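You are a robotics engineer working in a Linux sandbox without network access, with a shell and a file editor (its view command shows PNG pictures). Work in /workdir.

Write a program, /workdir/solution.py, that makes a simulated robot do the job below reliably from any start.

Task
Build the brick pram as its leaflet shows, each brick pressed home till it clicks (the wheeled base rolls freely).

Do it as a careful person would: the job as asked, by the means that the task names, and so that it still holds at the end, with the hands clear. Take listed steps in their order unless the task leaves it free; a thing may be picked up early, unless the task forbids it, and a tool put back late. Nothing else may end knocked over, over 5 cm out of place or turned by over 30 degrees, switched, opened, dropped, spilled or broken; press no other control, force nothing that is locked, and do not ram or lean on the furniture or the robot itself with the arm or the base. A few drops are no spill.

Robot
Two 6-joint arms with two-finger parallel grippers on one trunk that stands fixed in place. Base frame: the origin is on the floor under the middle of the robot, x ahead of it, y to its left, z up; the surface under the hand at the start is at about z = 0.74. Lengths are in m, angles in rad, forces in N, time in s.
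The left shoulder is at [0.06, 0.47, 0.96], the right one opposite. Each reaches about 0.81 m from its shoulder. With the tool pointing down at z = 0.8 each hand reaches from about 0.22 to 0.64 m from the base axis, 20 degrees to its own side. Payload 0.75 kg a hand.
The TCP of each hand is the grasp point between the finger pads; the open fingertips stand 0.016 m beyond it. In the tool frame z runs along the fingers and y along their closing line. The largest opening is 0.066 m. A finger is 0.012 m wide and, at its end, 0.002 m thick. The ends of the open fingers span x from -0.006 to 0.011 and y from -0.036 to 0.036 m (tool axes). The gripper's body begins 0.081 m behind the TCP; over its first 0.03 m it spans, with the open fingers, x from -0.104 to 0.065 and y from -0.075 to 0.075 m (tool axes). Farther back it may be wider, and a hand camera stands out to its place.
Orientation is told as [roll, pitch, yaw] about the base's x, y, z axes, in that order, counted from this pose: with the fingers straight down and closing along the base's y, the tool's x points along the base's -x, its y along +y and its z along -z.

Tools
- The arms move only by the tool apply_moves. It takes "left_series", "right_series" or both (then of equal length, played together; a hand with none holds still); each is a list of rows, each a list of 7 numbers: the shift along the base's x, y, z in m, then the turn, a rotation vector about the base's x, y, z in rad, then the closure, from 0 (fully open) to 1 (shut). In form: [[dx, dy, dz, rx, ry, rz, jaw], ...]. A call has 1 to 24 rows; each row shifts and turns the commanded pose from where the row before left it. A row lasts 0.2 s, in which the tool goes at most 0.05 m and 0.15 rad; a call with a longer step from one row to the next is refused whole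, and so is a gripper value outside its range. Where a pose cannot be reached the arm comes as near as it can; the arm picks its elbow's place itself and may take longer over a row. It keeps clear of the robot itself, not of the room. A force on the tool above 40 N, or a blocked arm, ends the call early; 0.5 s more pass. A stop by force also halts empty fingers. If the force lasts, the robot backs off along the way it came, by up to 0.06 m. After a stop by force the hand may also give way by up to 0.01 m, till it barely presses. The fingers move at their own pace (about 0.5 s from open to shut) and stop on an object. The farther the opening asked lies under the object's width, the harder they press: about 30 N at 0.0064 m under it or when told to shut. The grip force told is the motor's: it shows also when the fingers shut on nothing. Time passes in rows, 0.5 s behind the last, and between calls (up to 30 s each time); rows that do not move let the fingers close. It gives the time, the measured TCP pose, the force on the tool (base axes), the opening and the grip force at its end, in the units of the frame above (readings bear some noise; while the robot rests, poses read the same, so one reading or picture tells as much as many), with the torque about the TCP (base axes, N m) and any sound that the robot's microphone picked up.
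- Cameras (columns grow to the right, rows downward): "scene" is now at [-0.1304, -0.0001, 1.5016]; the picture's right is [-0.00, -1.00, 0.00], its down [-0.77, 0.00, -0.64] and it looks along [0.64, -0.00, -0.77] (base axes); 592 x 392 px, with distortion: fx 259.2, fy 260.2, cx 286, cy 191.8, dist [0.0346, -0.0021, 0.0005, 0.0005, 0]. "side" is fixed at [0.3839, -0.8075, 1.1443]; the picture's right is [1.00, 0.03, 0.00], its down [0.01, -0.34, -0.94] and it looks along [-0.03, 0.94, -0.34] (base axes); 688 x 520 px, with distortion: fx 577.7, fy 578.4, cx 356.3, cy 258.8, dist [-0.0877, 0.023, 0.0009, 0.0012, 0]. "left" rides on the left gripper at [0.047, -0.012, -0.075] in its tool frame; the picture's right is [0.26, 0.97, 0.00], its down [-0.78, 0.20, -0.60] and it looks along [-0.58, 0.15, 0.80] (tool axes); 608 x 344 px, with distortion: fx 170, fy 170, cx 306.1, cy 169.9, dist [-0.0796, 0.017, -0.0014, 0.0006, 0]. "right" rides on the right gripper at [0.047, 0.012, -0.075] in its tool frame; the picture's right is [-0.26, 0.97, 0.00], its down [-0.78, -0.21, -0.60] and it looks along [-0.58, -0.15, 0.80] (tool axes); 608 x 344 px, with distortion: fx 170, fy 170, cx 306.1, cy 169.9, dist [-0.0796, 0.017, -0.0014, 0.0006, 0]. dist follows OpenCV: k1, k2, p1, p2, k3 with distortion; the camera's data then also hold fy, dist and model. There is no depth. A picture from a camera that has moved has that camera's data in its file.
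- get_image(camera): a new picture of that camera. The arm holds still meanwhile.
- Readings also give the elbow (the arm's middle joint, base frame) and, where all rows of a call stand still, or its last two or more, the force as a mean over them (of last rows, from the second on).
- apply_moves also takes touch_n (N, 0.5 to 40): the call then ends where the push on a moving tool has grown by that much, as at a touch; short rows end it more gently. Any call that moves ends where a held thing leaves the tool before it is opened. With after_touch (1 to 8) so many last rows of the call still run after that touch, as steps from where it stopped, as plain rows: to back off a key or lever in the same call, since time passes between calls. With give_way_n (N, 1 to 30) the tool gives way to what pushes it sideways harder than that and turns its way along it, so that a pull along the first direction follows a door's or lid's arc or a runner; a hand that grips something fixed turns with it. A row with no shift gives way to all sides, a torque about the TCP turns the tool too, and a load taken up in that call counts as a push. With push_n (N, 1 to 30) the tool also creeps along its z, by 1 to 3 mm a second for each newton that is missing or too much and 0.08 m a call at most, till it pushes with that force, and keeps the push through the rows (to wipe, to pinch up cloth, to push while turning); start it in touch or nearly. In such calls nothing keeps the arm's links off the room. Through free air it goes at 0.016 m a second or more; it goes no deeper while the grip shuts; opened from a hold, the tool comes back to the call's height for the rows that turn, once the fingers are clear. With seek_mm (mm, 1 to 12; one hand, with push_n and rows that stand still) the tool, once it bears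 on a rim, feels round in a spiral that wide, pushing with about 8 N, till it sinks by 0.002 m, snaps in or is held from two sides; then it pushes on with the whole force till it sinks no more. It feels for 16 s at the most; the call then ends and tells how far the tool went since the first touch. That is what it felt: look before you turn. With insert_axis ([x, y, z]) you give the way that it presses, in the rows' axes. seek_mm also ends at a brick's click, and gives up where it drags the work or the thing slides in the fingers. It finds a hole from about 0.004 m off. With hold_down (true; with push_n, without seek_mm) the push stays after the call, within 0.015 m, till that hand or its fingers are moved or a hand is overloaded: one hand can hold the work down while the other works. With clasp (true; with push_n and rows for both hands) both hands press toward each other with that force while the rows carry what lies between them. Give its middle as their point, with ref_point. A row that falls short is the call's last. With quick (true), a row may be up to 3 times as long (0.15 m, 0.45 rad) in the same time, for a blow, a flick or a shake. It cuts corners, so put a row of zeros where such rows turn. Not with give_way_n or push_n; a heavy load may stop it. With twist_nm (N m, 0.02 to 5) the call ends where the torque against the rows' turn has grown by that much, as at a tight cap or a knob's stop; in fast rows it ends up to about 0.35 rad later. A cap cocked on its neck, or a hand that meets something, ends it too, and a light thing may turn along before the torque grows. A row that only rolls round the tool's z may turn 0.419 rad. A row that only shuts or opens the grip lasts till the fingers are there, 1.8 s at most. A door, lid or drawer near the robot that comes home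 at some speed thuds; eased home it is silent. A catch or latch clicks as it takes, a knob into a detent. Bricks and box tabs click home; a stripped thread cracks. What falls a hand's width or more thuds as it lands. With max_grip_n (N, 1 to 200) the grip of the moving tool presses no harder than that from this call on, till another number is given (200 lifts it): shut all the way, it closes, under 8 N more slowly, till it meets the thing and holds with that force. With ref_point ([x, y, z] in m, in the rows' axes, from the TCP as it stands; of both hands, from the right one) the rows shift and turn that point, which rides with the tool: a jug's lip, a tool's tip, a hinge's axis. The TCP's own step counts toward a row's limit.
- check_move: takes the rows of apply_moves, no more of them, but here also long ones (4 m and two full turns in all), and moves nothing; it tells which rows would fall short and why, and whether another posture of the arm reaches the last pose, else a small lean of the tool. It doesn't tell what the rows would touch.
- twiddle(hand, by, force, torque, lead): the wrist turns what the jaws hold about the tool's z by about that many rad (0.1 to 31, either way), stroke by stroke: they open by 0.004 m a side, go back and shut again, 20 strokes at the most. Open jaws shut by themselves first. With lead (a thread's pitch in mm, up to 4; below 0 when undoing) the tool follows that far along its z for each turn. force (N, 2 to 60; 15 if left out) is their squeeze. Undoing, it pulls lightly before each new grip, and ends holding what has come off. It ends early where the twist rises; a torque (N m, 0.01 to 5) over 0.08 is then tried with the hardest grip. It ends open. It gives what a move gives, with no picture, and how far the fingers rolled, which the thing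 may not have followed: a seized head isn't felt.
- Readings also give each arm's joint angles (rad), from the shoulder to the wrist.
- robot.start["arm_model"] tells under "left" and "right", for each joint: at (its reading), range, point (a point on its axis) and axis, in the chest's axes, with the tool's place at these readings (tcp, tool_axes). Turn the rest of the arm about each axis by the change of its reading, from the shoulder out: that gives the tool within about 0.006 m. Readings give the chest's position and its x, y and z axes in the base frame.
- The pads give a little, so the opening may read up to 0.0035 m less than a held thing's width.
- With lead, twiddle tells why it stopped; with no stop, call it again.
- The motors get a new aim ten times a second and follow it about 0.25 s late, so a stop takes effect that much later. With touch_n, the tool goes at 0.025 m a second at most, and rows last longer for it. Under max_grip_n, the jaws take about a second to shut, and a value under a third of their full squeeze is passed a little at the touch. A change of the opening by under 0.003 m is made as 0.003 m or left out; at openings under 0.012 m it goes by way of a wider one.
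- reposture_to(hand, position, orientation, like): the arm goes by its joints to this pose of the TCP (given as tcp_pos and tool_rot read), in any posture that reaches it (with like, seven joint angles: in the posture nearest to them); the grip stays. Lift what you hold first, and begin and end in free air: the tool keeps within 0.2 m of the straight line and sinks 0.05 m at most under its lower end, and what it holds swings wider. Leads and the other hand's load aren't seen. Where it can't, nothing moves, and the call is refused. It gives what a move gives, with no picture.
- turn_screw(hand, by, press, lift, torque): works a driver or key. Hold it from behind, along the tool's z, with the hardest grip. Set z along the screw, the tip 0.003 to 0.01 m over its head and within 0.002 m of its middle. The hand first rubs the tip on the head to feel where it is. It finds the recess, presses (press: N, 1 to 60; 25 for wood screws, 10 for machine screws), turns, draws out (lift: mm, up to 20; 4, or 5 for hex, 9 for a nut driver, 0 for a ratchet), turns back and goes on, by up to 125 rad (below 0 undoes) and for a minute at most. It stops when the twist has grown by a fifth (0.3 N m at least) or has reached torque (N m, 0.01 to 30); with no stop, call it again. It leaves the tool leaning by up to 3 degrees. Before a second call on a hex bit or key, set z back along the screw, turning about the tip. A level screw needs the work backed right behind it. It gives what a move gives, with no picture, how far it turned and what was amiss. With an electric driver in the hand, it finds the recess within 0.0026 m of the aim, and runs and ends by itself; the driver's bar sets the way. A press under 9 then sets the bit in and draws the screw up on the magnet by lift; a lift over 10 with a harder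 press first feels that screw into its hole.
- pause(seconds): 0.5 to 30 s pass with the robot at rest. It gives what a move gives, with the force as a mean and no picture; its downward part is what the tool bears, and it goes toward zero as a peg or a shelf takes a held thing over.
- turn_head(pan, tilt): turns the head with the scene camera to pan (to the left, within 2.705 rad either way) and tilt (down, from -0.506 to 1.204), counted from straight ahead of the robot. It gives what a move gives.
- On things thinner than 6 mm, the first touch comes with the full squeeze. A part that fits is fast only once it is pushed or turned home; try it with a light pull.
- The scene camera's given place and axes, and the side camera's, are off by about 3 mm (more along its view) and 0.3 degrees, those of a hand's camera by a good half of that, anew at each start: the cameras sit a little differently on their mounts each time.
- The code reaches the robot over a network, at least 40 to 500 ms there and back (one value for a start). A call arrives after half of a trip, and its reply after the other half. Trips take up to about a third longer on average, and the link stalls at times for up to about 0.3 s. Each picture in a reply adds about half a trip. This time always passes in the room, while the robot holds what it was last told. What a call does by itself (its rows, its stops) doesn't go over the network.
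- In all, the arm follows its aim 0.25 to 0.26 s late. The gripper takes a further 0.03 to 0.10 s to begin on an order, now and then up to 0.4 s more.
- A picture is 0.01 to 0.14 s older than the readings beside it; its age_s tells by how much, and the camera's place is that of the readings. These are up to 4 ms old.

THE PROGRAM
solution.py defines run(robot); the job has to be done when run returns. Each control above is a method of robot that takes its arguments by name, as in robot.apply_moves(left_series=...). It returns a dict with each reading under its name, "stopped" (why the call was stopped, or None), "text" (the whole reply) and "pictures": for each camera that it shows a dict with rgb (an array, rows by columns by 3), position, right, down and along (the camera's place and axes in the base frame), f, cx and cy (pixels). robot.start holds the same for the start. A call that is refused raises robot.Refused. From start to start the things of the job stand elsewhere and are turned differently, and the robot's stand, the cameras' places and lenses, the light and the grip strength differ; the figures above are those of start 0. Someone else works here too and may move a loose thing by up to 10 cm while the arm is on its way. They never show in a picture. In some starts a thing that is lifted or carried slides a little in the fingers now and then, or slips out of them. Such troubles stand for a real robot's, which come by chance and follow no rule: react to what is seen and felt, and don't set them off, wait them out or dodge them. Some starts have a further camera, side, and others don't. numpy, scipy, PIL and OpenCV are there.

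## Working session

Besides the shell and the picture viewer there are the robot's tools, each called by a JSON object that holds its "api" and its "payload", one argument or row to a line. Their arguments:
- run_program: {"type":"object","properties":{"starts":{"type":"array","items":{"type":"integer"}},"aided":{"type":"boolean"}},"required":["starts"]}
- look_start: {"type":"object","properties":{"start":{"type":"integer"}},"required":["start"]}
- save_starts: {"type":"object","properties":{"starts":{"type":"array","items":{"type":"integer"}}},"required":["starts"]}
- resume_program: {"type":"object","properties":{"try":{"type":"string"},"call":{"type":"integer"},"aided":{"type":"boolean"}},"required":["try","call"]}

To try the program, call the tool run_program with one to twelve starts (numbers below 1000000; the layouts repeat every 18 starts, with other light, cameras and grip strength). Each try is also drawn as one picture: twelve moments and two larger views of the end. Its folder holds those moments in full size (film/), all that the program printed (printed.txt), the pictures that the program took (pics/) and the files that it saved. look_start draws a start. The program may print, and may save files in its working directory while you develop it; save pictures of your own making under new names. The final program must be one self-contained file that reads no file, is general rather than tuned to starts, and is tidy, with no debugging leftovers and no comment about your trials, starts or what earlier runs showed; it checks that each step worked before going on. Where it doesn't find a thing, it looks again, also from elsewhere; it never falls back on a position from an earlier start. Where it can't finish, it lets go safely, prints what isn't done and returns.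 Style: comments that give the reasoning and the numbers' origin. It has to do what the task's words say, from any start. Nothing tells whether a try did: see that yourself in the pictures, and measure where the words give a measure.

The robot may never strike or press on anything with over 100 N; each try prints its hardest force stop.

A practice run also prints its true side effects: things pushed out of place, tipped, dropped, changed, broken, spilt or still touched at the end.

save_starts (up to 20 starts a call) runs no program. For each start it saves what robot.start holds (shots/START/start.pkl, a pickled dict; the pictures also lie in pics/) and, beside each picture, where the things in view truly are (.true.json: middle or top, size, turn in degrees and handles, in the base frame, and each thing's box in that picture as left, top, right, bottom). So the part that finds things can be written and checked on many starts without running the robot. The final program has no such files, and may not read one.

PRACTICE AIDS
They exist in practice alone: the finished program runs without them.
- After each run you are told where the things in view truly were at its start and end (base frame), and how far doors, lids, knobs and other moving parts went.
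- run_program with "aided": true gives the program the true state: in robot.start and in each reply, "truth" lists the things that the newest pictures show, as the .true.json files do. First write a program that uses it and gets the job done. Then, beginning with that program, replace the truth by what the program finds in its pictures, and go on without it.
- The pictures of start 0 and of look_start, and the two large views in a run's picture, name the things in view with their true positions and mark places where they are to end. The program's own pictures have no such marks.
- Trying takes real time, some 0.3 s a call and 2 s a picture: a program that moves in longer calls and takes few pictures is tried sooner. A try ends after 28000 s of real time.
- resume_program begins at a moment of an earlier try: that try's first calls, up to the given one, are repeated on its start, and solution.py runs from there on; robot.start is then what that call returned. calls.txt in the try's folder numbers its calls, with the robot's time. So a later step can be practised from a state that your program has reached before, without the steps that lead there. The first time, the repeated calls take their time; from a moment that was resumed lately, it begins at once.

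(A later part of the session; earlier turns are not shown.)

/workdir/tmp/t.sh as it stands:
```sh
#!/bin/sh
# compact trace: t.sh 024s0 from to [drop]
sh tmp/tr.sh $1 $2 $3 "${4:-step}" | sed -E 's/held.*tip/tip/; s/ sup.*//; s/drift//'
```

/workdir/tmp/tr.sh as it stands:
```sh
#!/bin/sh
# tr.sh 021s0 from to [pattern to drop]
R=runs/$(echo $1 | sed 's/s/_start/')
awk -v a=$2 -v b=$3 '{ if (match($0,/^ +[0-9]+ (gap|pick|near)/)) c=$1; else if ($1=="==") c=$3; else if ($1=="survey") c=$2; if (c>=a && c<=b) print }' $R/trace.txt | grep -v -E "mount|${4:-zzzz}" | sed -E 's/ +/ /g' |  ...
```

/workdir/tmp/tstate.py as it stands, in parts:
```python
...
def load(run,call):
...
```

```bash
cd /workdir; sh tmp/t.sh 045s76 667 1060 'step|urge' | cut -c1-170 | head -230
```

```text
 survey 667 4 / 4 [376.82 -9.04]
== call 667 real 1847s: right yellow round -> [ 40. -24. 38.4] tilt 12 camside [-0.1 1. ] stretch 541
 668 near entry 12.6 level True lean [ 0.52 2.32 -0.01] bias [-3.62 -0.65 -2.99]
 671 pick -1.24 -0.43 22.63 -0.33 -0.13 0.22 lean 1.1 1.2
 674 pick -0.79 -0.90 1.96 -0.67 0.15 0.00 lean 1.1 1.2
 677 pick -0.87 -0.02 0.39 -0.82 0.19 -0.00 lean 1.1 1.2
 682 gap -3.23 -1.34 66.30 1.06 0.36 0.35 load -1.7 tip -0.0 -0.0
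 684 gap 0.65 -1.66 18.43 -0.20 0.40 -0.28 load 2.6 tip 0.0 -0.0
 686 gap 0.50 -0.27 11.31 0.03 -0.45 -0.16 load 2.4 tip 0.0 -0.0
 691 gap 1.38 -2.00 9.06 -0.01 0.19 0.01 load 0.3 tip -0.0 -0.0
 695 gap 0.68 -1.82 6.33 -0.00 0.17 1.09 load 0.4 tip 0.0 0.0
 line_up -> True
 sink 1.4 swing 0.0
 699 gap 0.50 -2.17 5.03 -0.12 0.11 1.04 load 3.8 tip 0.0 0.1
 701 gap 0.34 -1.42 4.85 0.03 0.08 1.01 load 1.6 tip -0.2 -0.1
 703 gap 0.40 -1.16 4.91 0.01 0.16 1.10 load 5.9 tip 0.0 0.0
 705 gap -0.32 0.74 4.45 -0.17 0.28 1.27 load 2.3 tip 0.1 0.1
 slide -> True
 push 3 read 6.2  -0.7 0.2 -1.2
 707 gap -0.10 0.39 3.26 -0.09 0.33 0.86 load 5.9 tip 0.1 0.1
 !! 708 apply_moves ['heard: click']
 push 5.5 read 9.3  -1.4 0.3 -3.8
 709 gap -0.18 0.26 0.59 -0.12 0.61 0.76 load 9.4 tip 0.1 0.0
 press -> True
 survey 716 3 / 3 [371.26 -10.89]
== call 716 real 1956s: left yellow round -> [40. 24. 38.4] tilt 12 camside [ 0.1 -1. ] stretch 540
 718 near entry 12.6 level True lean [0.86 1.69 0.02] bias [ 1.76 11.38 -0.73]
 721 pick -1.54 -1.40 19.29 -1.05 -1.20 0.14 lean 0.5 1.0
 724 pick -0.91 -0.73 -0.14 -0.20 1.22 0.19 lean 0.5 1.0
 729 gap 2.41 2.47 61.14 0.72 0.25 -1.48 load -2.1 tip -0.0 -0.0
 731 gap -0.61 0.37 15.77 -0.32 0.33 -0.06 load 2.4 tip 0.0 -0.0
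 733 gap 0.57 -0.59 8.88 0.21 0.05 -0.01 load -1.1 tip 0.0 0.0
 738 gap 0.87 3.38 8.06 0.39 -0.38 1.51 load -1.1 tip -0.0 -0.0
 740 gap 0.15 2.05 8.63 0.20 -0.18 1.52 load -0.2 tip -0.0 -0.0
 line_up -> True
 sink 3.7 swing 0.0
 743 gap -0.18 2.24 4.88 0.25 0.08 1.59 load 4.2 tip 0.0 0.0
 745 gap -1.26 -0.60 4.65 0.26 -0.01 1.42 load 4.1 tip -0.0 0.1
 747 gap -1.22 -0.90 4.56 0.65 0.42 1.13 load 2.5 tip -0.0 0.0
 749 gap -1.25 -1.32 4.49 0.63 0.27 1.03 load 5.2 tip -0.1 0.2
 751 gap -1.27 -2.51 4.28 0.34 -0.01 0.88 load 8.3 tip -0.1 0.4
 slide -> False
 754 gap -0.23 -4.40 8.90 0.05 -0.04 0.75 load -2.7 tip 0.0 0.0
 lift -> True
 757 gap 0.50 2.86 9.03 0.55 0.01 0.37 load -2.0 tip -0.0 0.0
 line_up -> True
 sink 3.6 swing 0.0
 760 gap 0.57 2.28 4.73 0.45 0.06 0.31 load 5.1 tip 0.1 0.0
 762 gap -1.53 0.14 4.71 0.36 0.47 0.29 load 1.6 tip -0.0 -0.1
 764 gap -1.49 -1.30 4.26 0.44 -2.77 0.01 load 5.5 tip -0.1 3.1
 slide -> False
 767 gap -2.00 -3.32 7.49 0.09 0.25 0.09 load -0.5 tip -0.0 -0.1
 lift -> True
 772 gap 1.35 2.67 8.90 0.82 -0.33 1.16 load -0.4 tip -0.0 -0.0
 776 gap 0.06 1.30 8.13 0.39 -0.07 0.61 load -0.5 tip 0.0 0.0
 line_up -> True
 sink 2.6 swing 0.0
 781 gap -0.50 1.38 4.80 0.87 -0.01 0.54 load 2.7 tip -0.1 0.0
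 783 gap -1.70 -0.87 4.57 1.05 -0.06 0.15 load 0.4 tip -0.1 -0.1
 785 gap -1.71 -0.94 4.73 1.12 -0.01 0.36 load 6.0 tip -0.2 -0.0
 787 gap -1.82 -1.68 4.49 1.05 0.32 0.24 load 2.3 tip -0.1 -0.2
 slide -> False
 790 gap -1.01 -2.70 6.64 0.96 0.17 -0.04 load -2.6 tip -0.1 -0.1
 lift -> True
 793 gap -0.10 2.74 6.80 0.05 -0.05 0.88 load -1.2 tip -0.0 -0.0
 line_up -> True
 sink 1.3 swing 0.0
 800 gap 0.54 2.65 4.76 0.11 -0.06 0.76 load 3.7 tip 0.0 0.0
 802 gap 0.41 1.42 4.68 0.19 0.03 0.82 load 5.0 tip 0.0 0.0
 804 gap -0.04 -0.71 3.55 0.58 0.04 0.40 load 2.4 tip -0.2 -0.1
 slide -> True
 push 3 read 5.8  -0.5 0.3 -0.9
 806 gap -0.03 -0.54 2.72 0.49 -0.14 0.40 load 3.1 tip -0.1 0.1
 push 5.5 read 6.0  -1.1 0.2 -3.0
 808 gap -0.03 -0.44 0.33 0.48 -0.03 0.42 load 5.8 tip -0.1 -0.1
 push 5.5 read 9.7  -0.6 0.2 -3.1
 810 gap 0.00 -0.48 0.31 0.28 -0.16 0.46 load 9.4 tip -0.0 0.0
 press -> True
 !! 811 apply_moves ['heard: click']
 survey 817 2 / 2 [351.59 -10.88]
== call 817 real 2186s: left yellow 1x4 -> [40. 0. 57.6] tilt 20 camside [ 0.1 -0.9] stretch 524
 819 near entry 12.6 level True lean [1.02 1.67 0.02] bias [0.41 9.17 0.28]
 822 pick -0.21 0.44 20.41 0.25 -0.16 0.27 lean 0.7 1.7
 825 pick 0.84 1.84 1.22 -0.41 -0.20 0.09 lean 0.7 1.7
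 830 gap -1.20 0.99 43.22 -0.15 0.33 -0.17 load -0.4 tip -0.0 0.0
 832 gap -0.05 -0.94 16.80 -0.48 0.65 -0.04 load 2.6 tip 0.0 -0.0
 834 gap 0.26 -0.02 9.85 0.09 0.26 -0.19 load 1.9 tip -0.0 -0.0
 839 gap 0.22 -0.46 9.82 -0.51 0.20 0.28 load 0.8 tip 0.0 0.0
 844 gap 0.78 0.25 8.89 -0.26 0.18 0.38 load -0.5 tip 0.0 0.0
 847 gap 0.04 2.38 6.25 0.16 0.19 0.68 load 0.7 tip -0.0 -0.0
 line_up -> True
 sink 1.3 swing 0.0
 853 gap 0.11 1.16 5.61 -0.26 0.30 0.62 load 5.0 tip 0.0 0.1
 855 gap 0.16 1.38 5.69 -0.10 -0.34 0.66 load 8.4 tip 0.2 0.8
 857 gap -0.55 -0.36 4.60 0.52 0.34 0.57 load 3.2 tip -0.0 0.2
 slide -> True
 push 3 read 5.9  0.1 0.0 -0.7
 859 gap -0.50 -0.31 4.30 0.69 -1.86 0.49 load 5.9 tip -0.2 2.6
 press -> True
 survey 866 2 / 2 [347.52 -12.23]
== call 866 real 2283s: right wheeled base -> [40. 0. 57.6] tilt 12 camside [-0.1 1. ] stretch 524
 868 near entry 0.0 level True lean [2.16 1.79 0. ] bias [-2.2 4.52 3.01]
 869 find_brick -1.29 -0.25 3.27 0.43 -1.67 0.92
 872 pick 0.60 -0.47 7.32 0.15 0.32 -0.15 lean 2.0 1.6
 sink 3.0 swing 0.0
 push 4 read 8.1  0.1 -0.2 -0.9
 push 6.5 read 10.4  0.4 -0.2 -1.0
 push 8.5 read 13.6  1.3 -0.1 -0.9
 push 14 read 19.5  0.9 -0.2 -0.9
 888 find_brick -0.35 -0.22 -0.39 0.29 -0.58 0.49
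 survey 891 1 / 1 [366.14 -9.31]
== call 891 real 2358s: left black 1x4 plate -> [40. 0. 76.8] tilt 20 camside [ 0.1 -0.9] stretch 536
 893 near entry 4.6 level True lean [0.96 1.59 0.02] bias [-0.58 10.66 -0.45]
 896 pick -1.16 -0.48 13.29 -1.07 -0.34 0.04 lean -0.0 3.1
 899 pick -0.40 -0.34 -0.40 0.92 -0.05 0.20 lean -0.0 3.1
 904 gap 1.48 7.97 22.24 1.03 -0.52 -0.45 load -1.1 tip -0.0 0.0
 906 gap -1.17 0.48 16.61 0.34 -0.10 -0.09 load -0.7 tip -0.0 -0.0
 908 gap -0.20 0.45 8.93 -0.13 -0.02 0.15 load 3.1 tip 0.0 0.0
 line_up -> True
 sink 4.0 swing 0.0
 911 gap -1.63 0.37 8.22 -0.07 -0.28 0.17 load 3.8 tip 0.0 0.2
 touch -> False
 913 gap -1.53 0.28 11.64 -0.23 -0.23 0.23 load 0.2 tip 0.1 0.2
 lift -> True
 915 gap 0.54 1.77 8.69 0.25 -0.84 0.67 load 4.6 tip 0.0 0.0
 917 gap 0.68 1.46 8.42 0.42 -0.33 0.60 load 4.0 tip 0.0 -0.0
 922 gap 0.04 2.17 8.02 0.48 0.31 0.36 load 0.5 tip 0.0 -0.0
 line_up -> True
 sink 3.1 swing 0.0
 925 gap -1.26 2.33 6.88 0.53 0.31 0.35 load 6.1 tip -0.0 0.1
 927 gap -1.96 1.34 6.73 0.49 0.32 0.32 load 5.3 tip -0.0 0.2
 !! 928 apply_moves ['heard: pop']
 929 gap -7.18 -1.20 5.06 0.37 0.21 -0.58 load 5.9 tip -0.1 0.1
 slide -> False
 932 gap -7.59 -2.97 10.89 -0.21 -0.37 -0.43 load 0.9 tip -0.1 0.5
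 lift -> True
 934 gap -0.64 2.30 7.43 -0.18 0.16 0.40 load 2.9 tip -0.0 0.0
 line_up -> True
 sink -0.2 swing 0.0
 937 gap 0.40 2.25 7.45 -0.33 -0.12 0.42 load 5.6 tip -0.0 0.1
 939 gap 0.28 1.16 6.95 -0.07 -0.38 0.31 load 10.5 tip -0.1 0.2
 941 gap 0.97 0.32 6.85 -0.00 0.16 0.15 load 8.1 tip -0.0 0.0
 slide -> True
 push 3 read 6.7  -0.7 -0.8 -0.1
 943 gap 1.21 -0.32 7.06 -0.03 -0.08 -0.18 load 5.4 tip -0.1 0.1
 press -> False
 946 gap 2.15 -1.20 13.09 -0.72 -0.22 0.04 load -0.6 tip 0.0 -0.1
 lift -> True
 949 gap -0.37 1.99 7.32 0.07 0.61 0.20 load 2.6 tip 0.0 -0.0
 line_up -> True
 sink -0.4 swing 0.0
 952 gap -0.30 1.94 7.29 0.39 0.62 0.10 load 4.4 tip -0.0 -0.0
 954 gap 0.22 1.45 7.07 0.17 0.74 0.02 load 5.7 tip 0.0 -0.1
 956 gap 0.25 -0.15 6.91 0.13 0.37 -0.28 load 7.4 tip -0.0 -0.1
 958 gap 0.83 -2.16 7.09 0.24 0.93 -0.74 load 6.3 tip -0.1 -0.4
 slide -> False
 962 gap 0.50 -2.69 13.69 -0.53 0.65 -0.81 load -0.6 tip 0.0 -0.3
 lift -> True
 966 gap -0.24 2.29 8.35 -0.05 -0.44 0.53 load 2.1 tip -0.0 -0.0
 line_up -> True
 sink 0.6 swing 0.0
 969 gap -0.92 2.52 7.42 0.03 -1.04 0.46 load 6.2 tip 0.0 0.1
 971 gap -0.78 1.34 7.30 -0.17 -0.79 0.10 load 5.5 tip -0.0 -0.1
 973 gap -0.91 0.16 7.30 -0.19 -0.82 -0.01 load 9.5 tip -0.0 -0.0
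 975 gap -0.94 -1.13 7.30 -0.20 -0.56 -0.40 load 5.7 tip -0.0 -0.1
 slide -> False
 978 gap 0.12 -0.31 9.48 -0.34 -0.86 -0.66 load -1.5 tip -0.1 -0.1
 lift -> True
 981 gap 0.29 2.49 7.68 -0.03 -0.53 0.77 load 1.4 tip 0.0 -0.0
 line_up -> True
 sink -0.3 swing 0.0
 985 gap 0.25 2.85 6.15 -0.17 0.04 0.72 load 4.7 tip -0.0 -0.0
 987 gap -2.60 1.91 5.35 0.37 -0.66 0.47 load 1.3 tip -0.0 -0.0
 slide -> False
 991 gap -6.57 1.81 10.02 0.27 -0.23 0.34 load -1.6 tip -0.1 -0.4
 lift -> True
 996 gap -0.07 3.04 6.90 -0.26 -0.93 0.10 load 0.6 tip -0.0 -0.0
 1001 gap 0.81 1.54 7.60 -0.91 -1.28 0.81 load 0.7 tip -0.0 0.0
 1006 gap -2.12 4.55 5.13 0.34 -0.75 0.47 load 0.9 tip -0.0 0.0
 1011 gap -0.57 1.13 7.92 -1.07 -0.33 0.77 load 0.5 tip 0.0 -0.0
 line_up -> True
 sink 0.0 swing 0.0
 1022 gap -2.69 2.89 -3.27 -0.22 -0.20 0.47 load 0.4 tip 0.1 0.7
 survey 1040 1 / 2 [353.93 -10.96]
== call 1040 real 2740s: left wheeled base -> [40. 0. 57.6] tilt 12 camside [ 0.1 -1. ] stretch 542
 1042 near entry 0.0 level True lean [0.99 1.47 0.01] bias [ 2.59 10.92 -0.84]
 1043 find_brick -32.22 3.24 -8.67 123.09 -8.38 123.90
 survey 1046 1 / 2 [353.93 -10.96]
== call 1058 real 2998s: right wheeled base -> None tilt 20 camside [0.9 0. ] stretch 470
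 1060 near entry 10.0 level True lean [2.08 1.33 0.01] bias [-21.87 0.91 2.46]
```

```bash
cd /workdir; cat tmp/ov.py | head -60; sed -n '691,712p' runs/045_start76/trace.txt | cut -c1-200; sed -n '866,890p' runs/045_start76/calls.txt | cut -c1-200
```

```text
"""overlay of logged locate results: ov.py RUN call [call...]"""
import sys,pickle,json,glob,cv2,numpy as np
sys.path.insert(0,'/workdir')
from pram import *
import pram
KINDS={k.name:k for k in list(SHAPES)}
def loadpic(run,call,cam):
    # pics are numbered by call (+offset)
    m=PICS(run)
    f=m[call]
    d=json.load(open(f[:-4]+'.json')) if glob.glob(f[:-4]+'.json') else json.load(open(run+'/pics/000_%s.json'%cam))
    d['rgb']=cv2.imread(f)[...,::-1].copy()
    return d
_P={}
def PICS(run):
    if run not in _P:
        F=[f for f in sorted(glob.glob(run+'/pics/*.png'),key=lambda f:int(f.split('/')[-1].split('_')[0])) if '/000_' not in f]
        C=[int(l.split()[0]) for l in open(run+'/calls.txt') if 'get_image' in l]
        _P[run]=dict(zip(C[len(C)-len(F):],F))
    return _P[run]
def shapeof(e):
    if e['key']=='pram': return Shape([(BASE,np.eye(4))]+[(KINDS[n],p) for n,p in e['built']])
    if e['key']=='fingers': return finger_outline(e['width'])
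    return SHAPES[KINDS[e['key']]]
def viewof(run,e):
    v=View(loadpic(run,e['call'],e['cam'])); v.pose=e['vpose']
    if e['key']!='fingers':
        for side in (-1,1):
            wedge=np.vstack([finger_section(e['width'],side,h) for h in (0,62*MM)])
            for c in (wedge,finger_knuckle(e['width'],side)): fill_hull(v.blind,v.project(e['tool'],c),1)
        v.blind=grown(v.blind,3)
    v.screens=[(shapeof(dict(e,key=k)),b,c) for k,b,c in e['screens']]
    return v
def draw(run,es,S=4,box=None):
    v=viewof(run,es[0]); im=cv2.resize(v.image[...,::-1].astype(np.uint8),None,fx=S,fy=S,interpolation=cv2.INTER_CUBIC); P=[]
    for e,col in zip(es,[(0,255,0),(0,0,255),(255,0,255),(0,255,255)]*9):
        if e['key']=='fingers': continue
        v=viewof(run,e); o=Outline(v,shapeof(e),e['T']); P.append(o.pixels)
        for p in o.pixels: cv2.circle(im,tuple(np.rint((p+0.5)*S-0.5).astype(int)),1,col,-1)
    P=np.vstack(P); c=(P.min(0)+P.max(0))/2; w,h=box or (240,200)
    M=np.float32([[1,0,-int((c[0]-w/2)*S)],[0,1,-int((c[1]-h/2)*S)]])
    im=cv2.warpAffine(im,M,(w*S,h*S)); cv2.putText(im,str(es[0]['call']),(5,25),0,0.8,(0,255,255),2)
    return im
if __name__=='__main__':
    run=sys.argv[1] if sys.argv[1]!='-' else sorted(glob.glob('runs/*'))[-1]
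    run=glob.glob(run if '/' in run else 'runs/%s*'%run)[0]
    LOG=pickle.load(open(run+'/log.pkl','rb'))[0]
    calls=list(map(int,sys.argv[2:])); S=4 if len(calls)<=2 else 3
    ims=[draw(run,[e for k,e in LOG if k=='loc' and e['call']==c],S) for c in calls]
    if len(ims)>1 and len(ims)%2: ims.append(ims[0]*0)
    cv2.imwrite('tmp/a.png',ims[0] if len(ims)==1 else np.vstack([np.hstack(ims[i:i+2]) for i in range(0,len(ims),2)]))
== call 866 real 2283s: right wheeled base -> [40.   0.  57.6] tilt 12 camside [-0.1  1. ] stretch 524
    868 near entry 0.0 level True  lean [2.16 1.79 0.  ] bias [-2.2   4.52  3.01]
   869 find_brick  -1.29  -0.25   3.27   0.43  -1.67   0.92
    872 pick   0.60  -0.47   7.32   0.15   0.32  -0.15  lean 2.0 1.6 sup 0.72
       sink 3.0 swing 0.0
       urge 1 2.0
       urge 1 2.0
       urge 1 2.0
       urge 1 2.0
       urge 1 2.0
       urge 1 2.0
       urge 1 1.8
       push 4 read 8.1 drift 0.1 -0.2 -0.9
       push 6.5 read 10.4 drift 0.4 -0.2 -1.0
       push 8.5 read 13.6 drift 1.3 -0.1 -0.9
       push 14 read 19.5 drift 0.9 -0.2 -0.9
   888 find_brick  -0.35  -0.22  -0.39   0.29  -0.58   0.49
>> Fitted the yellow 1x4 of step 9.
  survey 891 1 / 1 [366.14  -9.31]
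== call 891 real 2358s: left black 1x4 plate -> [40.   0.  76.8] tilt 20 camside [ 0.1 -0.9] stretch 536
    893 near entry 4.6 level True  lean [0.96 1.59 0.02] bias [-0.58 10.66 -0.45]
    896 pick  -1.16  -0.48  13.29  -1.07  -0.34   0.04  lean -0.0 3.1 sup 0.96
866 1171.3 s get_image
867 1173.9 s apply_moves
868 1177.7 s apply_moves
869 1177.9 s get_image
870 1181.2 s apply_moves
871 1182.4 s apply_moves
872 1182.6 s get_image
873 1183.9 s apply_moves
874 1185.0 s apply_moves
875 1186.2 s apply_moves
876 1187.4 s apply_moves
877 1188.6 s apply_moves
878 1189.8 s apply_moves
879 1190.9 s apply_moves
880 1192.0 s apply_moves
881 1193.8 s apply_moves
882 1195.6 s apply_moves
883 1197.4 s apply_moves
884 1199.4 s apply_moves
885 1200.9 s apply_moves
886 1202.2 s apply_moves
887 1203.8 s apply_moves
888 1204.0 s get_image
889 1209.3 s apply_moves
890 1210.3 s reposture_to
```

```bash
cd /workdir; cat src/e_arm.py src/f_hand.py
```

```text
# ---------------------------------------------------------------------------------------------
# The arms.  Each joint is a spring with friction: it stays put while its aim is within a band
# round it, and trails the aim by the band's edge when it moves.  So the program thinks in joint
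# angles, adds the edge for each joint's direction, and moves as few joints as it can.  Even so
# each move ends half a millimetre off, by chance, and fine steps have to be repeated.
# ---------------------------------------------------------------------------------------------

JOINTS = [0, 1, 3, 4, 5, 6]     # the readings list a third joint, which these arms don't have
WAIST, SHOULDER, ELBOW = range(3)       # the shoulder's angle rises as the hand goes down
# Measured on the arms, for waist, shoulder, elbow, forearm, wrist and roll: aim less angle while
# the angle rises and while it falls, what each metre of reach adds to that at the shoulder, the
# scatter of a small step, and the stiffness in N m / rad.
TRAIL = np.array([[3.1, 10, 0.5, 3.1, 4.8, 4.0], [-3.0, -14, -14.3, -3.0, -4.3, -3.1]]) * 1e-3
SAG = np.outer([-27.9, -65.5], np.eye(6)[SHOULDER]) * 1e-3
SCATTER = np.array([1, 2.2, 3, 2, 2.3, 2.2]) * 1e-3
STIFFNESS = np.array([250, 255, 250, 110, 110, 110])
WRIST_TO_TCP = 0.2
JOINT_SETS = np.array(list(itertools.product((False, True), repeat=6))[1:])


class Kinematics:
    def __init__(self, start, side):
        model, chest = start["arm_model"][side], np.array(start["chest position"])
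        self.zero, self.limits, self.points, axes = (
            np.array(model[key])[JOINTS] for key in ("at", "range", "point", "axis"))
        self.points += chest
        self.axes = axes / np.linalg.norm(axes, axis=1)[:, None]
        u, _, v = np.linalg.svd(np.array(model["tool_axes"]).T)
        self.tool = pose(u @ v, model["tcp"] + chest)

    def forward(self, angles):
        """The tool's pose and its Jacobian."""
        T, axes, points = np.eye(4), [], []
        for axis, point, angle in zip(self.axes, self.points, angles - self.zero):
            axes.append(T[:3, :3] @ axis)
            points.append(apply(T, point))
            R = turn(axis * angle)
            T = T @ pose(R, point - R @ point)
        T = T @ self.tool
        return T, np.vstack([np.cross(axes, T[:3, 3] - points).T, np.transpose(axes)])

    def wrist(self, T):
        """From the shoulder to the wrist, with the tool at T."""
        return T[:3, 3] - WRIST_TO_TCP * T[:3, 2] - self.points[SHOULDER]

    def solve(self, T, near=None):
        """The joint angles for the tool at T, or None."""
        if near is None:
            (x, y, _), (x0, y0, _) = self.wrist(T), self.wrist(self.tool)
            waist = self.zero[0] + self.axes[0, 2] * (np.arctan2(y, x) - np.arctan2(y0, x0))
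            near = np.array([waist, 0.2, 1.3, 0, 1.3, 0])   # elbow up, hand down
            here, jacobian = self.forward(near)
            near[5] = rotvec(T[:3, :3] @ here[:3, :3].T) @ jacobian[3:, 5]
        angles = near.copy()
        for _ in range(40):
            here, jacobian = self.forward(angles)
            miss = np.r_[T[:3, 3] - here[:3, 3], rotvec(T[:3, :3] @ here[:3, :3].T)]
            if np.abs(miss).max() < 1e-6:
                angles[5] = (angles[5] + np.pi) % (2 * np.pi) - np.pi
                inside = (angles > self.limits[:, 0] + 0.06) & (angles < self.limits[:, 1] - 0.06)
                return angles if inside.all() else None
            step = np.linalg.solve(jacobian.T @ jacobian + 1e-6 * np.eye(6), jacobian.T @ miss)
            angles += step * min(1, 0.3 / np.abs(step).max())
        return None


class Arm:
    """An arm's motion.  Its poses are the survey's: the readings, corrected by lean and bias."""

    def __init__(self, robot, side):
        self.robot, self.side = robot, side
        self.kinematics = Kinematics(robot.start, side)
        self.lean, self.bias = np.eye(3), np.zeros(3)
        self.learnt = np.zeros((2, 6))      # what the bands' edges have turned out to differ by
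        self.closure, self.parked = 0.0, False
        self.clicks = self.pops = 0         # bricks heard going home and coming loose
        self.idle = [1.0]                   # the shoulder's effort in its last free descents
        self._take(robot.start)
        self.aim = self.angles.copy()

    def _take(self, reply):
        """The TCP's place is told finely and the angles coarsely, so both are merged."""
        def reading(name):
            return np.array(reply[f"{self.side}_{name}"])

        angles = reading("joint angles")[JOINTS]
        T, jacobian = self.kinematics.forward(angles)
        R = Rotation.from_euler("xyz", reading("tool_rot")).as_matrix() @ TOOL_DOWN
        miss = np.r_[reading("tcp_pos") - T[:3, 3], rotvec(R @ T[:3, :3].T)]
        weighted = jacobian.T * spread(15, 1) ** 2
        self.angles = angles + np.linalg.solve(weighted @ jacobian + np.eye(6), weighted @ miss)
        self.read_pose, self.jacobian = self.kinematics.forward(self.angles)
        self.width, self.force = float(reading("width")), np.linalg.norm(reading("ft_force"))
        # The shoulder motor's torque, as a force at the tool.  It is free of the other joints'
        # friction, which spoils the force that is told.
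        self.effort = np.r_[reading("ft_force"), reading("moment")] @ self.jacobian[:, SHOULDER] \
            / self.jacobian[2, SHOULDER]

    def call(self, name, **arguments):
        try:
            reply = getattr(self.robot, name)(**arguments)
        except self.robot.Refused as refusal:
            raise Setback(f"the robot refused: {refusal}") from None
        self.clicks += "click" in str(reply.get("heard"))
        self.pops += "pop" in str(reply.get("heard"))
        return reply

    @property
    def tool(self):
        return pose(self.lean @ self.read_pose[:3, :3], self.read_pose[:3, 3] + self.bias)

    def as_read(self, T):
        return pose(self.lean.T @ T[:3, :3], T[:3, 3] - self.bias)

    def stretch(self, T):
        return np.linalg.norm(self.kinematics.wrist(self.as_read(T)))

    def solve(self, T, near=None):
        angles = self.kinematics.solve(self.as_read(T), near)
        if angles is None:
            raise Setback(f"the {self.side} arm does not reach there")
        return angles

    def band(self, angles):
        """The bands' edges.  The reach is that of the gripper's middle, 0.1 m behind the TCP."""
        T, jacobian = self.kinematics.forward(angles)
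        motion = jacobian[:3, SHOULDER] - 0.1 * np.cross(jacobian[3:, SHOULDER], T[:3, 2])
        return TRAIL - SAG * motion[2]

    def send(self, aims, pace=0.04, rest=0):
        """Takes the commanded pose through the joint aims, by pace a row at most.  Gives why the
        robot stopped it, or None."""
        rows, T = [], self.kinematics.forward(self.aim)[0]
        for aim in aims:
            goal = self.kinematics.forward(aim)[0]
            shift, rotation = goal[:3, 3] - T[:3, 3], rotvec(goal[:3, :3] @ T[:3, :3].T)
            count = int(max(np.linalg.norm(shift) / pace, np.linalg.norm(rotation) / 0.14)) + 1
            rows += [[*(np.r_[shift, rotation] / count).tolist(), self.closure]] * count
            T = goal
        rows += [[0] * 6 + [self.closure]] * rest
        self.aim, self.parked = aims[-1].copy(), False
        for first in range(0, len(rows), 24):
            reply = self.call("apply_moves", **{f"{self.side}_series": rows[first:first + 24]})
            self._take(reply)
            if reply["stopped"]:
                self.aim = self.angles.copy()   # a stop puts the command where the tool is
                return reply["stopped"]
            if "out of reach" in reply["text"]:
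                self.aim = self.slack_aim()     # the command was cut short, somewhere near here
                raise Setback(f"the {self.side} arm could not follow")
        return None

    def move(self, aims, pace):
        stopped = self.send(aims, pace)
        if stopped:
            raise Setback(f"the {self.side} arm was stopped: {stopped}")

    def follow(self, path, pace=0.04):
        """Takes the joints through the angles of the path.  One that need not move gets its aim
        in the middle of its band, where it does not creep."""
        aims, angles = [], self.angles
        for goal in path:
            edges = self.band(goal) + self.learnt
            aims.append(goal + np.select([goal > angles, goal < angles], edges, edges.mean(0)))
            angles, descent = goal, (goal - angles)[SHOULDER]
        self.move(aims, pace)
        if descent > 0.008:
            self.idle = self.idle[-2:] + [self.effort]

    def step(self, change):
        """A small step of the joints.  A share of what it falls short by goes into the bands'
        edges, both the one that was used and the other, as friction and sag differ from start to
        start and from posture to posture."""
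        goal = self.angles + change
        self.follow([goal], pace=0.012)
        shares = np.array([[0.2, 0.1], [0.1, 0.2]])[:, (change < 0).astype(int)] * (change != 0)
        self.learnt += shares * np.clip(goal - self.angles, -0.008, 0.008)
        self.learnt = np.clip(self.learnt, -0.012, 0.012)

    def urge(self, joint, amount):
        """Moves one joint's aim on, slowly, whether or not the joint can follow."""
        self.move([self.aim + amount * np.eye(6)[joint]], pace=0.001)

    def travel(self, *goals, pace=0.04):
        """Goes straight from goal to goal.  The hand turns on the way as the joints would turn
        it, so the roll never runs into its stop."""
        path, angles = [], self.angles
        for goal in goals:
            end = self.solve(goal)
            here, there = (self.kinematics.forward(a)[0][:3, 3] for a in (angles, end))
            count = int(max(np.linalg.norm(there - here) / 0.04,
                            np.abs(end - angles).max() / 0.25)) + 1
            for t in np.arange(1, count) / count:
                between = angles + t * (end - angles)
                T = pose(self.kinematics.forward(between)[0][:3, :3], here + t * (there - here))
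                straight = self.kinematics.solve(T, between)
                path.append(between if straight is None else straight)
            path.append(end)
            angles = end
        self.follow(path, pace)

    def rise(self, height):
        """Goes straight up, or as nearly so as the arm's length allows."""
        inward = -unit(self.kinematics.wrist(self.read_pose) * (1, 1, 0))
        for share in (0, 0.1, 0.3, 0.6):
            goal = moved(self.tool, (Z + share * inward) * height)
            if self.stretch(goal) < 0.597:
                break
        self.travel(goal, pace=0.02)

    def open_to(self, opening):
        self.closure = float(np.clip(1 - opening / FULL_OPENING, 0, 1))
        self.send([self.aim], rest=3)

    def edges(self):
        return self.band(self.angles) + self.learnt

    def bear(self, load, floor=0.0):
        """Urges the shoulder down till its motor feels a touch, 2.5 N being three times its
        noise, and then on to that load.  A load is reckoned from the shoulder's spring; light
        ones truly press about twice as hard.  The touch also shows where the band's edge is.  It
        gives up where the TCP reads lower than floor."""
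        per_load = -self.jacobian[2, SHOULDER] / STIFFNESS[SHOULDER]
        for _ in range(14):
            height = self.read_pose[2, 3]
            if height < floor:
                return
            self.urge(SHOULDER, 0.002)
            felt = self.effort - np.median(self.idle)
            if felt > 2.5 and height - self.read_pose[2, 3] < 0.4 * MM:
                borne = felt / 3
                self.learnt[0, SHOULDER] += (self.aim - self.angles - self.edges()[0])[SHOULDER] \
                    - borne * per_load
                if load > borne + 0.3:
                    self.urge(SHOULDER, (load - borne) * per_load)
                return

    def slack_aim(self, shoulder_edge=None):
        """The aim that leaves the joints at ease, with the shoulder's at an edge of its band if
        it is about to move."""
        aim = self.angles + self.edges().mean(0)
        if shoulder_edge is not None:
            aim[SHOULDER] = (self.angles + self.edges()[shoulder_edge])[SHOULDER]
        return aim

    def push(self, start, force, pace=0.003):
        """Presses down along the line through the read pose start.  Each joint's aim is moved by
        just what the force bends it, so that the tool does not wander sideways."""
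        miss = np.r_[(start[:3, 3] - self.read_pose[:3, 3]) * (1, 1, 0),
                     rotvec(start[:3, :3] @ self.read_pose[:3, :3].T)]
        aim = self.slack_aim(0) + np.linalg.solve(self.jacobian, miss) \
            - self.jacobian[2] * force / STIFFNESS
        return self.send([aim], pace, rest=3)       # a click is heard only during a call

    def ease(self):
        """Stops pressing, without moving or pulling."""
        self.send([self.slack_aim()], pace=0.012)

    def park(self):
        """Straight ahead of its shoulder and high up, the arm hides nothing from the scene
        camera.  reposture_to also sets the command outright, so small errors don't add up."""
        goal = pose(TOOL_DOWN, self.kinematics.points[SHOULDER] + (0.3, 0, 0.1))
        angles = self.kinematics.solve(goal)
        if self.tool[2, 3] < CLEAR_Z:
            self.rise(CLEAR_Z - self.tool[2, 3])
        self.travel(pose(self.lean @ goal[:3, :3], goal[:3, 3] + self.bias))
        self._take(self.call("reposture_to", hand=self.side, position=goal[:3, 3].tolist(),
                             orientation=[0, 0, 0], like=np.insert(angles, 2, 0).tolist()))
        self.aim, self.parked, self.learnt = angles, True, self.learnt / 2


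# ---------------------------------------------------------------------------------------------
# A hand with its camera
# ---------------------------------------------------------------------------------------------

# The left camera's place and axes (right, down, along) in the tool's frame, as the task gives
# them; the right one is its mirror image.
LEFT_MOUNT = pose(np.array([[0.2559, -0.7756, -0.5770], [0.9667, 0.2052, 0.1529],
                            [-0.0002, -0.5969, 0.8023]]), (0.0471, -0.0125, -0.076))
RIGHT_MOUNT = np.diag([1, -1, 1, 1]) @ LEFT_MOUNT @ np.diag([-1, 1, 1, 1])


class Hand(Arm):
    def __init__(self, robot, side):
        super().__init__(robot, side)
        self.nominal_mount = self.mount = LEFT_MOUNT if side == "left" else RIGHT_MOUNT
        self.mount_errors = []
        self.board_colour = None
        self.held = None        # the pose of the thing in the fingers, in the tool's frame
        self.docked = False     # that thing is on the pram's studs and may cling to them

    def look(self):
        view = View(self.call("get_image", camera=self.side)["pictures"][self.side])
        if self.width > 0.064 and self.held is None and len(self.mount_errors) < 7:
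            self._calibrate(view)
        view.pose = self.tool @ self.mount
        for side in (-1, 1):
            wedge = np.vstack([finger_section(self.width, side, h) for h in (0, 62 * MM)])
            for corners in (wedge, finger_knuckle(self.width, side)):
                fill_hull(view.blind, view.project(self.tool, corners), 1)
        view.blind = grown(view.blind, 3)
        colour = view.board_colour()
        self.board_colour = self.board_colour if colour is None else colour
        if self.board_colour is None:
            raise Setback(f"the {self.side} camera does not see the board")
        view.sort_colours(self.board_colour)
        return view

    def _calibrate(self, view):
        """The camera sits some millimetres off its given place.  The open fingertips show by how
        much; the median keeps out a picture with something dark behind them."""
        view.pose = self.nominal_mount
        tool = locate(view, finger_outline(self.width), np.eye(4), spread(2.6 * MM, 0.2 * DEG))
        self.mount_errors.append(offset(np.eye(4), tool))
        self.mount = inverse(nudged(np.eye(4), np.median(self.mount_errors, axis=0))) \
            @ self.nominal_mount

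    def register(self, seen, expected, level=True, axes=(1, 1, 1)):
        """Corrects the arm's readings by a thing that was seen elsewhere than expected, and
        gives the thing's pose after that.  The hand truly leans by up to 6 degrees, so a thing
        that is known to lie level tells where down is.  The readings' place is good to a
        centimetre or so; what is left over is the thing's own."""
        R = turn(np.cross(seen[:3, :3] @ expected[2, :3], Z) * level)
        if np.linalg.norm(rotvec(R @ self.lean)) > 11 * DEG:
            raise Setback("it does not lie level")
        tool = pose(R, seen[:3, 3] - R @ seen[:3, 3]) @ self.tool
        self.lean = R @ self.lean
        bias = tool[:3, 3] - self.read_pose[:3, 3]
        self.bias = np.clip(bias + (expected[:3, 3] - seen[:3, 3]) * axes, -0.025, 0.025)
        return pose(R @ seen[:3, :3], seen[:3, 3] + self.bias - bias)

    def response(self, goal, carried):
        """How the frame carried (given in the tool's) moves with each joint, in goal's axes."""
        arm = self.tool[:3, :3] @ carried[:3, 3]
        shift = self.jacobian[:3] + np.cross(self.jacobian[3:].T, arm).T
        return np.vstack([goal[:3, :3].T @ shift, goal[:3, :3].T @ self.jacobian[3:]])

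    def miss(self, goal, carried, drop=0.0):
        """By how much the frame carried would miss goal after sinking by drop.  Only the
        shoulder moves for that, which follows an arc; the arm's give at the touch takes back
        about half of the arc's way sideways."""
        miss, response = offset(goal, self.tool @ carried), self.response(goal, carried)
        if drop:
            arc = np.eye(6)
            arc[:2, 2] = -0.5 * response[:2, SHOULDER] / response[2, SHOULDER]
            miss, response = arc @ miss - np.r_[Z * drop, 0, 0, 0], arc @ response
        return miss, response

    def trim(self, miss, response, tolerance):
        """One step against the miss, with the set of joints that promises to leave least of it:
        each joint that moves adds its own scatter."""
        miss, response = miss / tolerance, response / tolerance[:, None]
        best, least = None, np.inf
        for joints in JOINT_SETS:
            change = np.zeros(6)
            change[joints] = -np.linalg.lstsq(response[:, joints], miss, rcond=None)[0]
            left = np.sum((miss + response @ change) ** 2) \
                + 0.5 * np.sum((response * SCATTER)[:, joints] ** 2)
            if left < least:
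                best, least = change, left
        self.step(best)

    def line_up(self, sight, drop, tolerance, pictures):
        """Trims till the miss is within the tolerance by the readings, and then checks by a new
        picture, with a third more for its noise.  sight(again) gives the goal and the frame
        carried, from a new picture if again."""
        for count in range(pictures + 1):
            goal, carried = sight(count > 0)
            if (np.abs(self.miss(goal, carried, drop)[0]) < 1.33 * tolerance).all():
                return True
            for _ in range(4 if count < pictures else 0):
                self.trim(*self.miss(goal, carried, drop), tolerance)
                if (np.abs(self.miss(goal, carried, drop)[0]) < tolerance).all():
                    break
        return False

    def sink(self, goal, carried, depth, swing=0.0):
        """Lowers the frame carried along goal's z with the shoulder alone.  The other joints are
        put at ease, so that they don't give way when it touches.  The waist turns by swing, most
        of it beforehand."""
        start, end = self.slack_aim(), self.slack_aim(0)
        end[SHOULDER] -= depth / self.response(goal, carried)[2, SHOULDER]
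        if swing:
            turned = (self.angles + self.edges()[int(swing < 0)])[WAIST]
            start[WAIST], end[WAIST] = turned + 0.7 * swing, turned + swing
        self.move([start, end] if swing else [end], pace=0.004)
```

```bash
cd /workdir; rm -f tmp/a.png; python3 tmp/ov.py runs/045_start76 869 888 911 925; cat tmp/show.py | head -20
```

```text
"""show.py RUN:call RUN:call ... -> sheet of raw pictures"""
import sys; sys.path.insert(0,'/workdir/tmp')
from ov import *
ims=[]
for a in sys.argv[1:]:
    r,c=a.split(':'); run=glob.glob('runs/%s'%r.replace('s','_start'))[0]; m=PICS(run); c=min(m,key=lambda k:abs(k-int(c)))
    im=cv2.resize(cv2.imread(m[c]),(760,430)); cv2.putText(im,'%s:%d'%(r,c),(5,20),0,0.6,(0,255,255),2); ims.append(im)
if len(ims)%2: ims.append(ims[0]*0)
cv2.imwrite('tmp/a.png',np.vstack([np.hstack(ims[i:i+2]) for i in range(0,len(ims),2)]))
```

View /workdir/tmp/a.png

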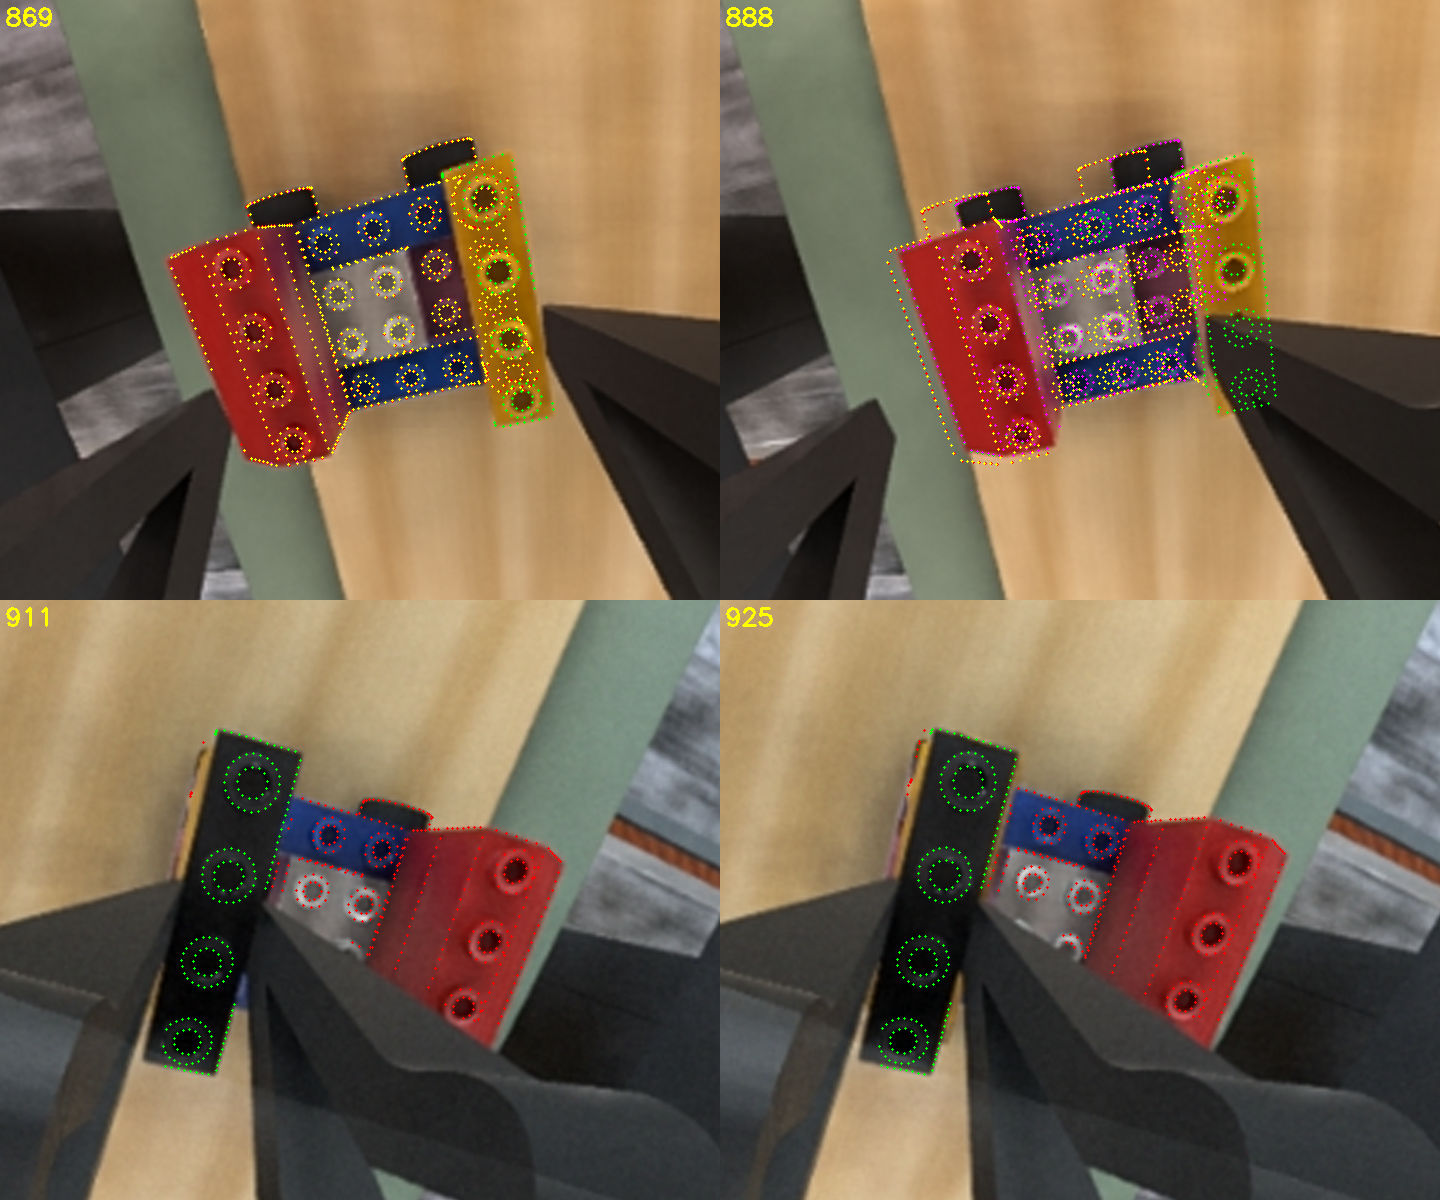

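```bash
cd /workdir; sed -n '848,960p' runs/045_start76/trace.txt | grep -v "urge\|step" | cut -c1-170; rm -f tmp/a.png; python3 tmp/ov.py runs/045_start76 1043 1089 1094 1123 1132 1158
```

```text
== call 1040 real 2740s: left wheeled base -> [40.   0.  57.6] tilt 12 camside [ 0.1 -1. ] stretch 542
    1042 near entry 0.0 level True  lean [0.99 1.47 0.01] bias [ 2.59 10.92 -0.84]
   1043 find_brick -32.22   3.24  -8.67 123.09  -8.38 123.90
  survey 1046 1 / 2 [353.93 -10.96]
== call 1058 real 2998s: right wheeled base -> None tilt 20 camside [0.9 0. ] stretch 470
    1060 near entry 10.0 level True  lean [2.08 1.33 0.01] bias [-21.87   0.91   2.46]
    1063 pick   0.27  -0.21  18.29  -0.15   0.02  -0.28  lean 0.9 2.4 sup 0.58
    1066 pick   0.03   0.65  14.02  -0.30  -0.40  -0.50  lean 0.9 2.4 sup 0.60
       sink 7.5 swing 0.0
    1068 pick  -0.97  -0.33   6.25  -0.93  -0.07  -0.67  lean 0.9 2.4 sup 0.59
    1070 pick  -0.67   1.26   1.68   0.18  -0.11  -0.11  lean 0.9 2.4 sup 0.62
    1072 pick  -1.01   0.73   0.45   0.56   1.06   0.49  lean 0.9 2.4 sup 0.61
  survey 1086 1 / 2 [375.   -81.15]
== call 1086 real 3069s: right wheeled base -> [40.   0.  57.6] tilt 12 camside [0. 1.] stretch 487
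    1087 near entry 0.0 level True  lean [ 0.87  2.42 -0.02] bias [-4.68 -0.07 -2.57]
   1088 find_brick -32.24   3.62  -6.93 122.75  -7.17 123.43
  survey 1091 1 / 2 [375.   -81.15]
== call 1091 real 3083s: right yellow 1x4 -> None tilt 20 camside [0.1 0.9] stretch 499
    1092 near entry 12.2 level False  lean [2.02 1.5  0.01] bias [-2.82  4.37  2.38]
    1095 pick  -2.57  -0.18  19.89   1.29   0.05  -0.21  lean 2.0 1.5 sup 0.95
    1098 pick  -1.07  -0.51  16.61  -0.87  -3.01   0.37  lean 2.0 1.5 sup 0.93
    1102 pick  -1.24  -0.05  15.64  -0.33  -1.18  -0.24  lean 2.0 1.5 sup 1.00
       sink 6.9 swing 0.0
    1104 pick  -0.34   1.11   6.92   0.54  -1.23   0.01  lean 2.0 1.5 sup 1.00
    1106 pick  -0.59   0.28  -0.75   0.36  -1.06  -0.04  lean 2.0 1.5 sup 1.00
  survey 1120 2 / 2 [375.   -81.15]
== call 1120 real 3125s: right yellow 1x4 -> [40.   0.  57.6] tilt 20 camside [-0.   0.9] stretch 481
    1121 near entry 12.6 level True  lean [2.02 1.5  0.01] bias [-3.98  5.55  3.88]
  survey 1129 2 / 2 [375.   -81.15]
== call 1129 real 3140s: right yellow 1x4 -> None tilt 3 camside [0.2 1. ] stretch 573
    1131 near entry 12.2 level True  lean [2.02 1.5  0.01] bias [-3.98  5.55  3.88]
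    1134 pick   1.88  -0.30  20.14  -0.15  -0.66  -0.94  lean 0.6 1.5 sup 0.81
    1136 pick  -1.06   1.04  16.84   0.20  -0.13   0.16  lean 0.6 1.5 sup 0.80
       sink 8.1 swing 0.0
    1138 pick   1.36  -0.82   9.24  -0.17  -0.62   0.30  lean 0.6 1.5 sup 0.63
    1140 pick   0.80  -0.95  -1.38  -0.09  -0.20  -0.06  lean 0.6 1.5 sup 0.57
  survey 1155 2 / 2 [375.   -81.15]
== call 1155 real 3184s: right yellow 1x4 -> [40.   0.  57.6] tilt 12 camside [0. 1.] stretch 488
    1156 near entry 12.6 level True  lean [ 0.59  1.51 -0.01] bias [11.91  4.59  1.02]
  survey 1164 2 / 2 [375.   -81.15]
== call 1164 real 3200s: right yellow 1x4 -> None tilt 12 camside [ 0.6 -0.8] stretch 572
    1166 near entry 12.2 level True  lean [ 0.59  1.51 -0.01] bias [11.91  4.59  1.02]
    1169 pick  -0.32   1.23  19.48  -0.48  -1.25   0.58  lean 3.7 1.3 sup 0.51
    1171 pick   0.03  -0.57  16.72  -1.29  -2.87  -0.03  lean 3.7 1.3 sup 0.53
    1173 pick  -0.16  -0.24  15.18   2.03   1.82  -0.43  lean 3.7 1.3 sup 0.60
    1176 pick   1.23  -0.51  15.78  -0.95   0.03   0.31  lean 3.7 1.3 sup 0.52
       sink 7.0 swing 0.0
    1178 pick   0.34   0.54   9.52  -0.73  -1.86   0.56  lean 3.7 1.3 sup 0.48
    1180 pick  -0.66   0.99  -1.45   0.58   1.75  -0.21  lean 3.7 1.3 sup 0.54
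  survey 1194 2 / 2 [375.   -81.15]
== call 1194 real 3254s: right yellow 1x4 -> [40.   0.  57.6] tilt -8 camside [ 0. -1.] stretch 519
    1195 near entry 12.6 level True  lean [3.73 1.32 0.03] bias [3.55 1.71 1.22]
  survey 1203 2 / 2 [375.   -81.15]
== call 1203 real 3331s: right wheeled base -> None tilt 20 camside [0.9 0. ] stretch 529
    1206 near entry 10.0 level True  lean [3.73 1.32 0.03] bias [3.55 1.71 1.22]
    1209 pick   2.24   0.78  18.77   0.01  -0.28   0.10  lean 0.8 2.3 sup 0.82
    1213 pick   1.05   0.93  15.65   0.05   0.26  -0.46  lean 0.8 2.3 sup 0.83
    1215 pick  -0.04   0.78  15.15   0.12   1.08   0.11  lean 0.8 2.3 sup 0.83
       sink 8.6 swing 0.0
    1217 pick  -0.53  -0.59   6.89  -0.70   1.38   0.15  lean 0.8 2.3 sup 0.85
    1219 pick   1.44   0.80   1.74   0.15   0.07  -0.21  lean 0.8 2.3 sup 0.85
    1221 pick  -0.20   0.29   0.24   0.16   1.08  -0.02  lean 0.8 2.3 sup 0.85
  survey 1235 2 / 2 [378.82   0.  ]
  survey 1248 2 / 2 [378.82   0.  ]
== call 1248 real 3650s: right wheeled base -> [40.   0.  57.6] tilt 12 camside [0. 1.] stretch 551
    1249 near entry 0.0 level True  lean [ 0.78  2.35 -0.03] bias [-5.38 -0.71 -2.24]
   1250 find_brick None
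  survey 1256 2 / 2 [378.82   0.  ]
== call 1268 real 3914s: left wheeled base -> None tilt 20 camside [0.9 0. ] stretch 463
    1270 near entry 10.0 level True  lean [0.97 1.42 0.01] bias [-1.64 11.16 -1.09]
    1273 pick   0.43  -0.49  17.88   0.04  -0.09   0.00  lean 1.4 1.0 sup 0.81
    1278 pick  -0.25  -0.61  11.87  -0.34   1.27  -0.48  lean 1.4 1.0 sup 0.84
    1280 pick   0.73  -0.56  13.78   0.19  -0.26  -0.03  lean 1.4 1.0 sup 0.83
       sink 7.3 swing 0.0
    1282 pick  -0.05   0.88   5.74   0.85   0.10   0.20  lean 1.4 1.0 sup 0.86
    1284 pick   0.41  -0.26   0.32   0.02  -0.19  -0.08  lean 1.4 1.0 sup 0.86Traceback (most recent call last):
  File "/workdir/tmp/ov.py", line 49, in <module>
    ims=[draw(run,[e for k,e in LOG if k=='loc' and e['call']==c],S) for c in calls]
         ~~~~^^^^^^^^^^^^^^^^^^^^^^^^^^^^^^^^^^^^^^^^^^^^^^^^^^^^^^^
  File "/workdir/tmp/ov.py", line 35, in draw
    v=viewof(run,es[0]); im=cv2.resize(v.image[...,::-1].astype(np.uint8),None,fx=S,fy=S,interpolation=cv2.INTER_CUBIC); P=[]
                 ~~^^^
IndexError: list index out of range
```

View /workdir/tmp/a.png

```text
The path /workdir/tmp/a.png does not exist. Please provide a valid path.
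```

```bash
cd /workdir; rm -f tmp/a.png; python3 tmp/show.py 045s76:1088 045s76:1122 045s76:1132 045s76:1157 045s76:1167 045s76:1196; python3 - <<'E'
import pickle,sys
sys.path.insert(0,'tmp'); sys.path.insert(0,'.')
import numpy as np
from ov import *
np.set_printoptions(precision=2,suppress=True)
LOG=pickle.load(open('runs/045_start76/log.pkl','rb'))[0]
for c in (1095,1106,1134,1140,1169,1180):
    for k,e in LOG:
        if k=='loc' and e['call']==c and e['key']!='fingers': print(c,e['key'],e['T'][:3,3]*1e3,e['T'][2,:3])
E
```

```text
1095 yellow 1x4 [382.13 -77.62 830.  ] [ 1.   -0.01  0.01]
1106 yellow 1x4 [381.97 -77.87 831.64] [1.   0.01 0.03]
1134 yellow 1x4 [ 510.69 -129.73  755.99] [-1.   -0.    0.01]
1140 yellow 1x4 [ 509.74 -129.43  756.9 ] [-1.   -0.    0.02]
1169 yellow 1x4 [ 513.79 -129.48  756.71] [-1.    0.01 -0.02]
1180 yellow 1x4 [ 514.47 -129.47  757.78] [-1.   -0.01 -0.02]
```

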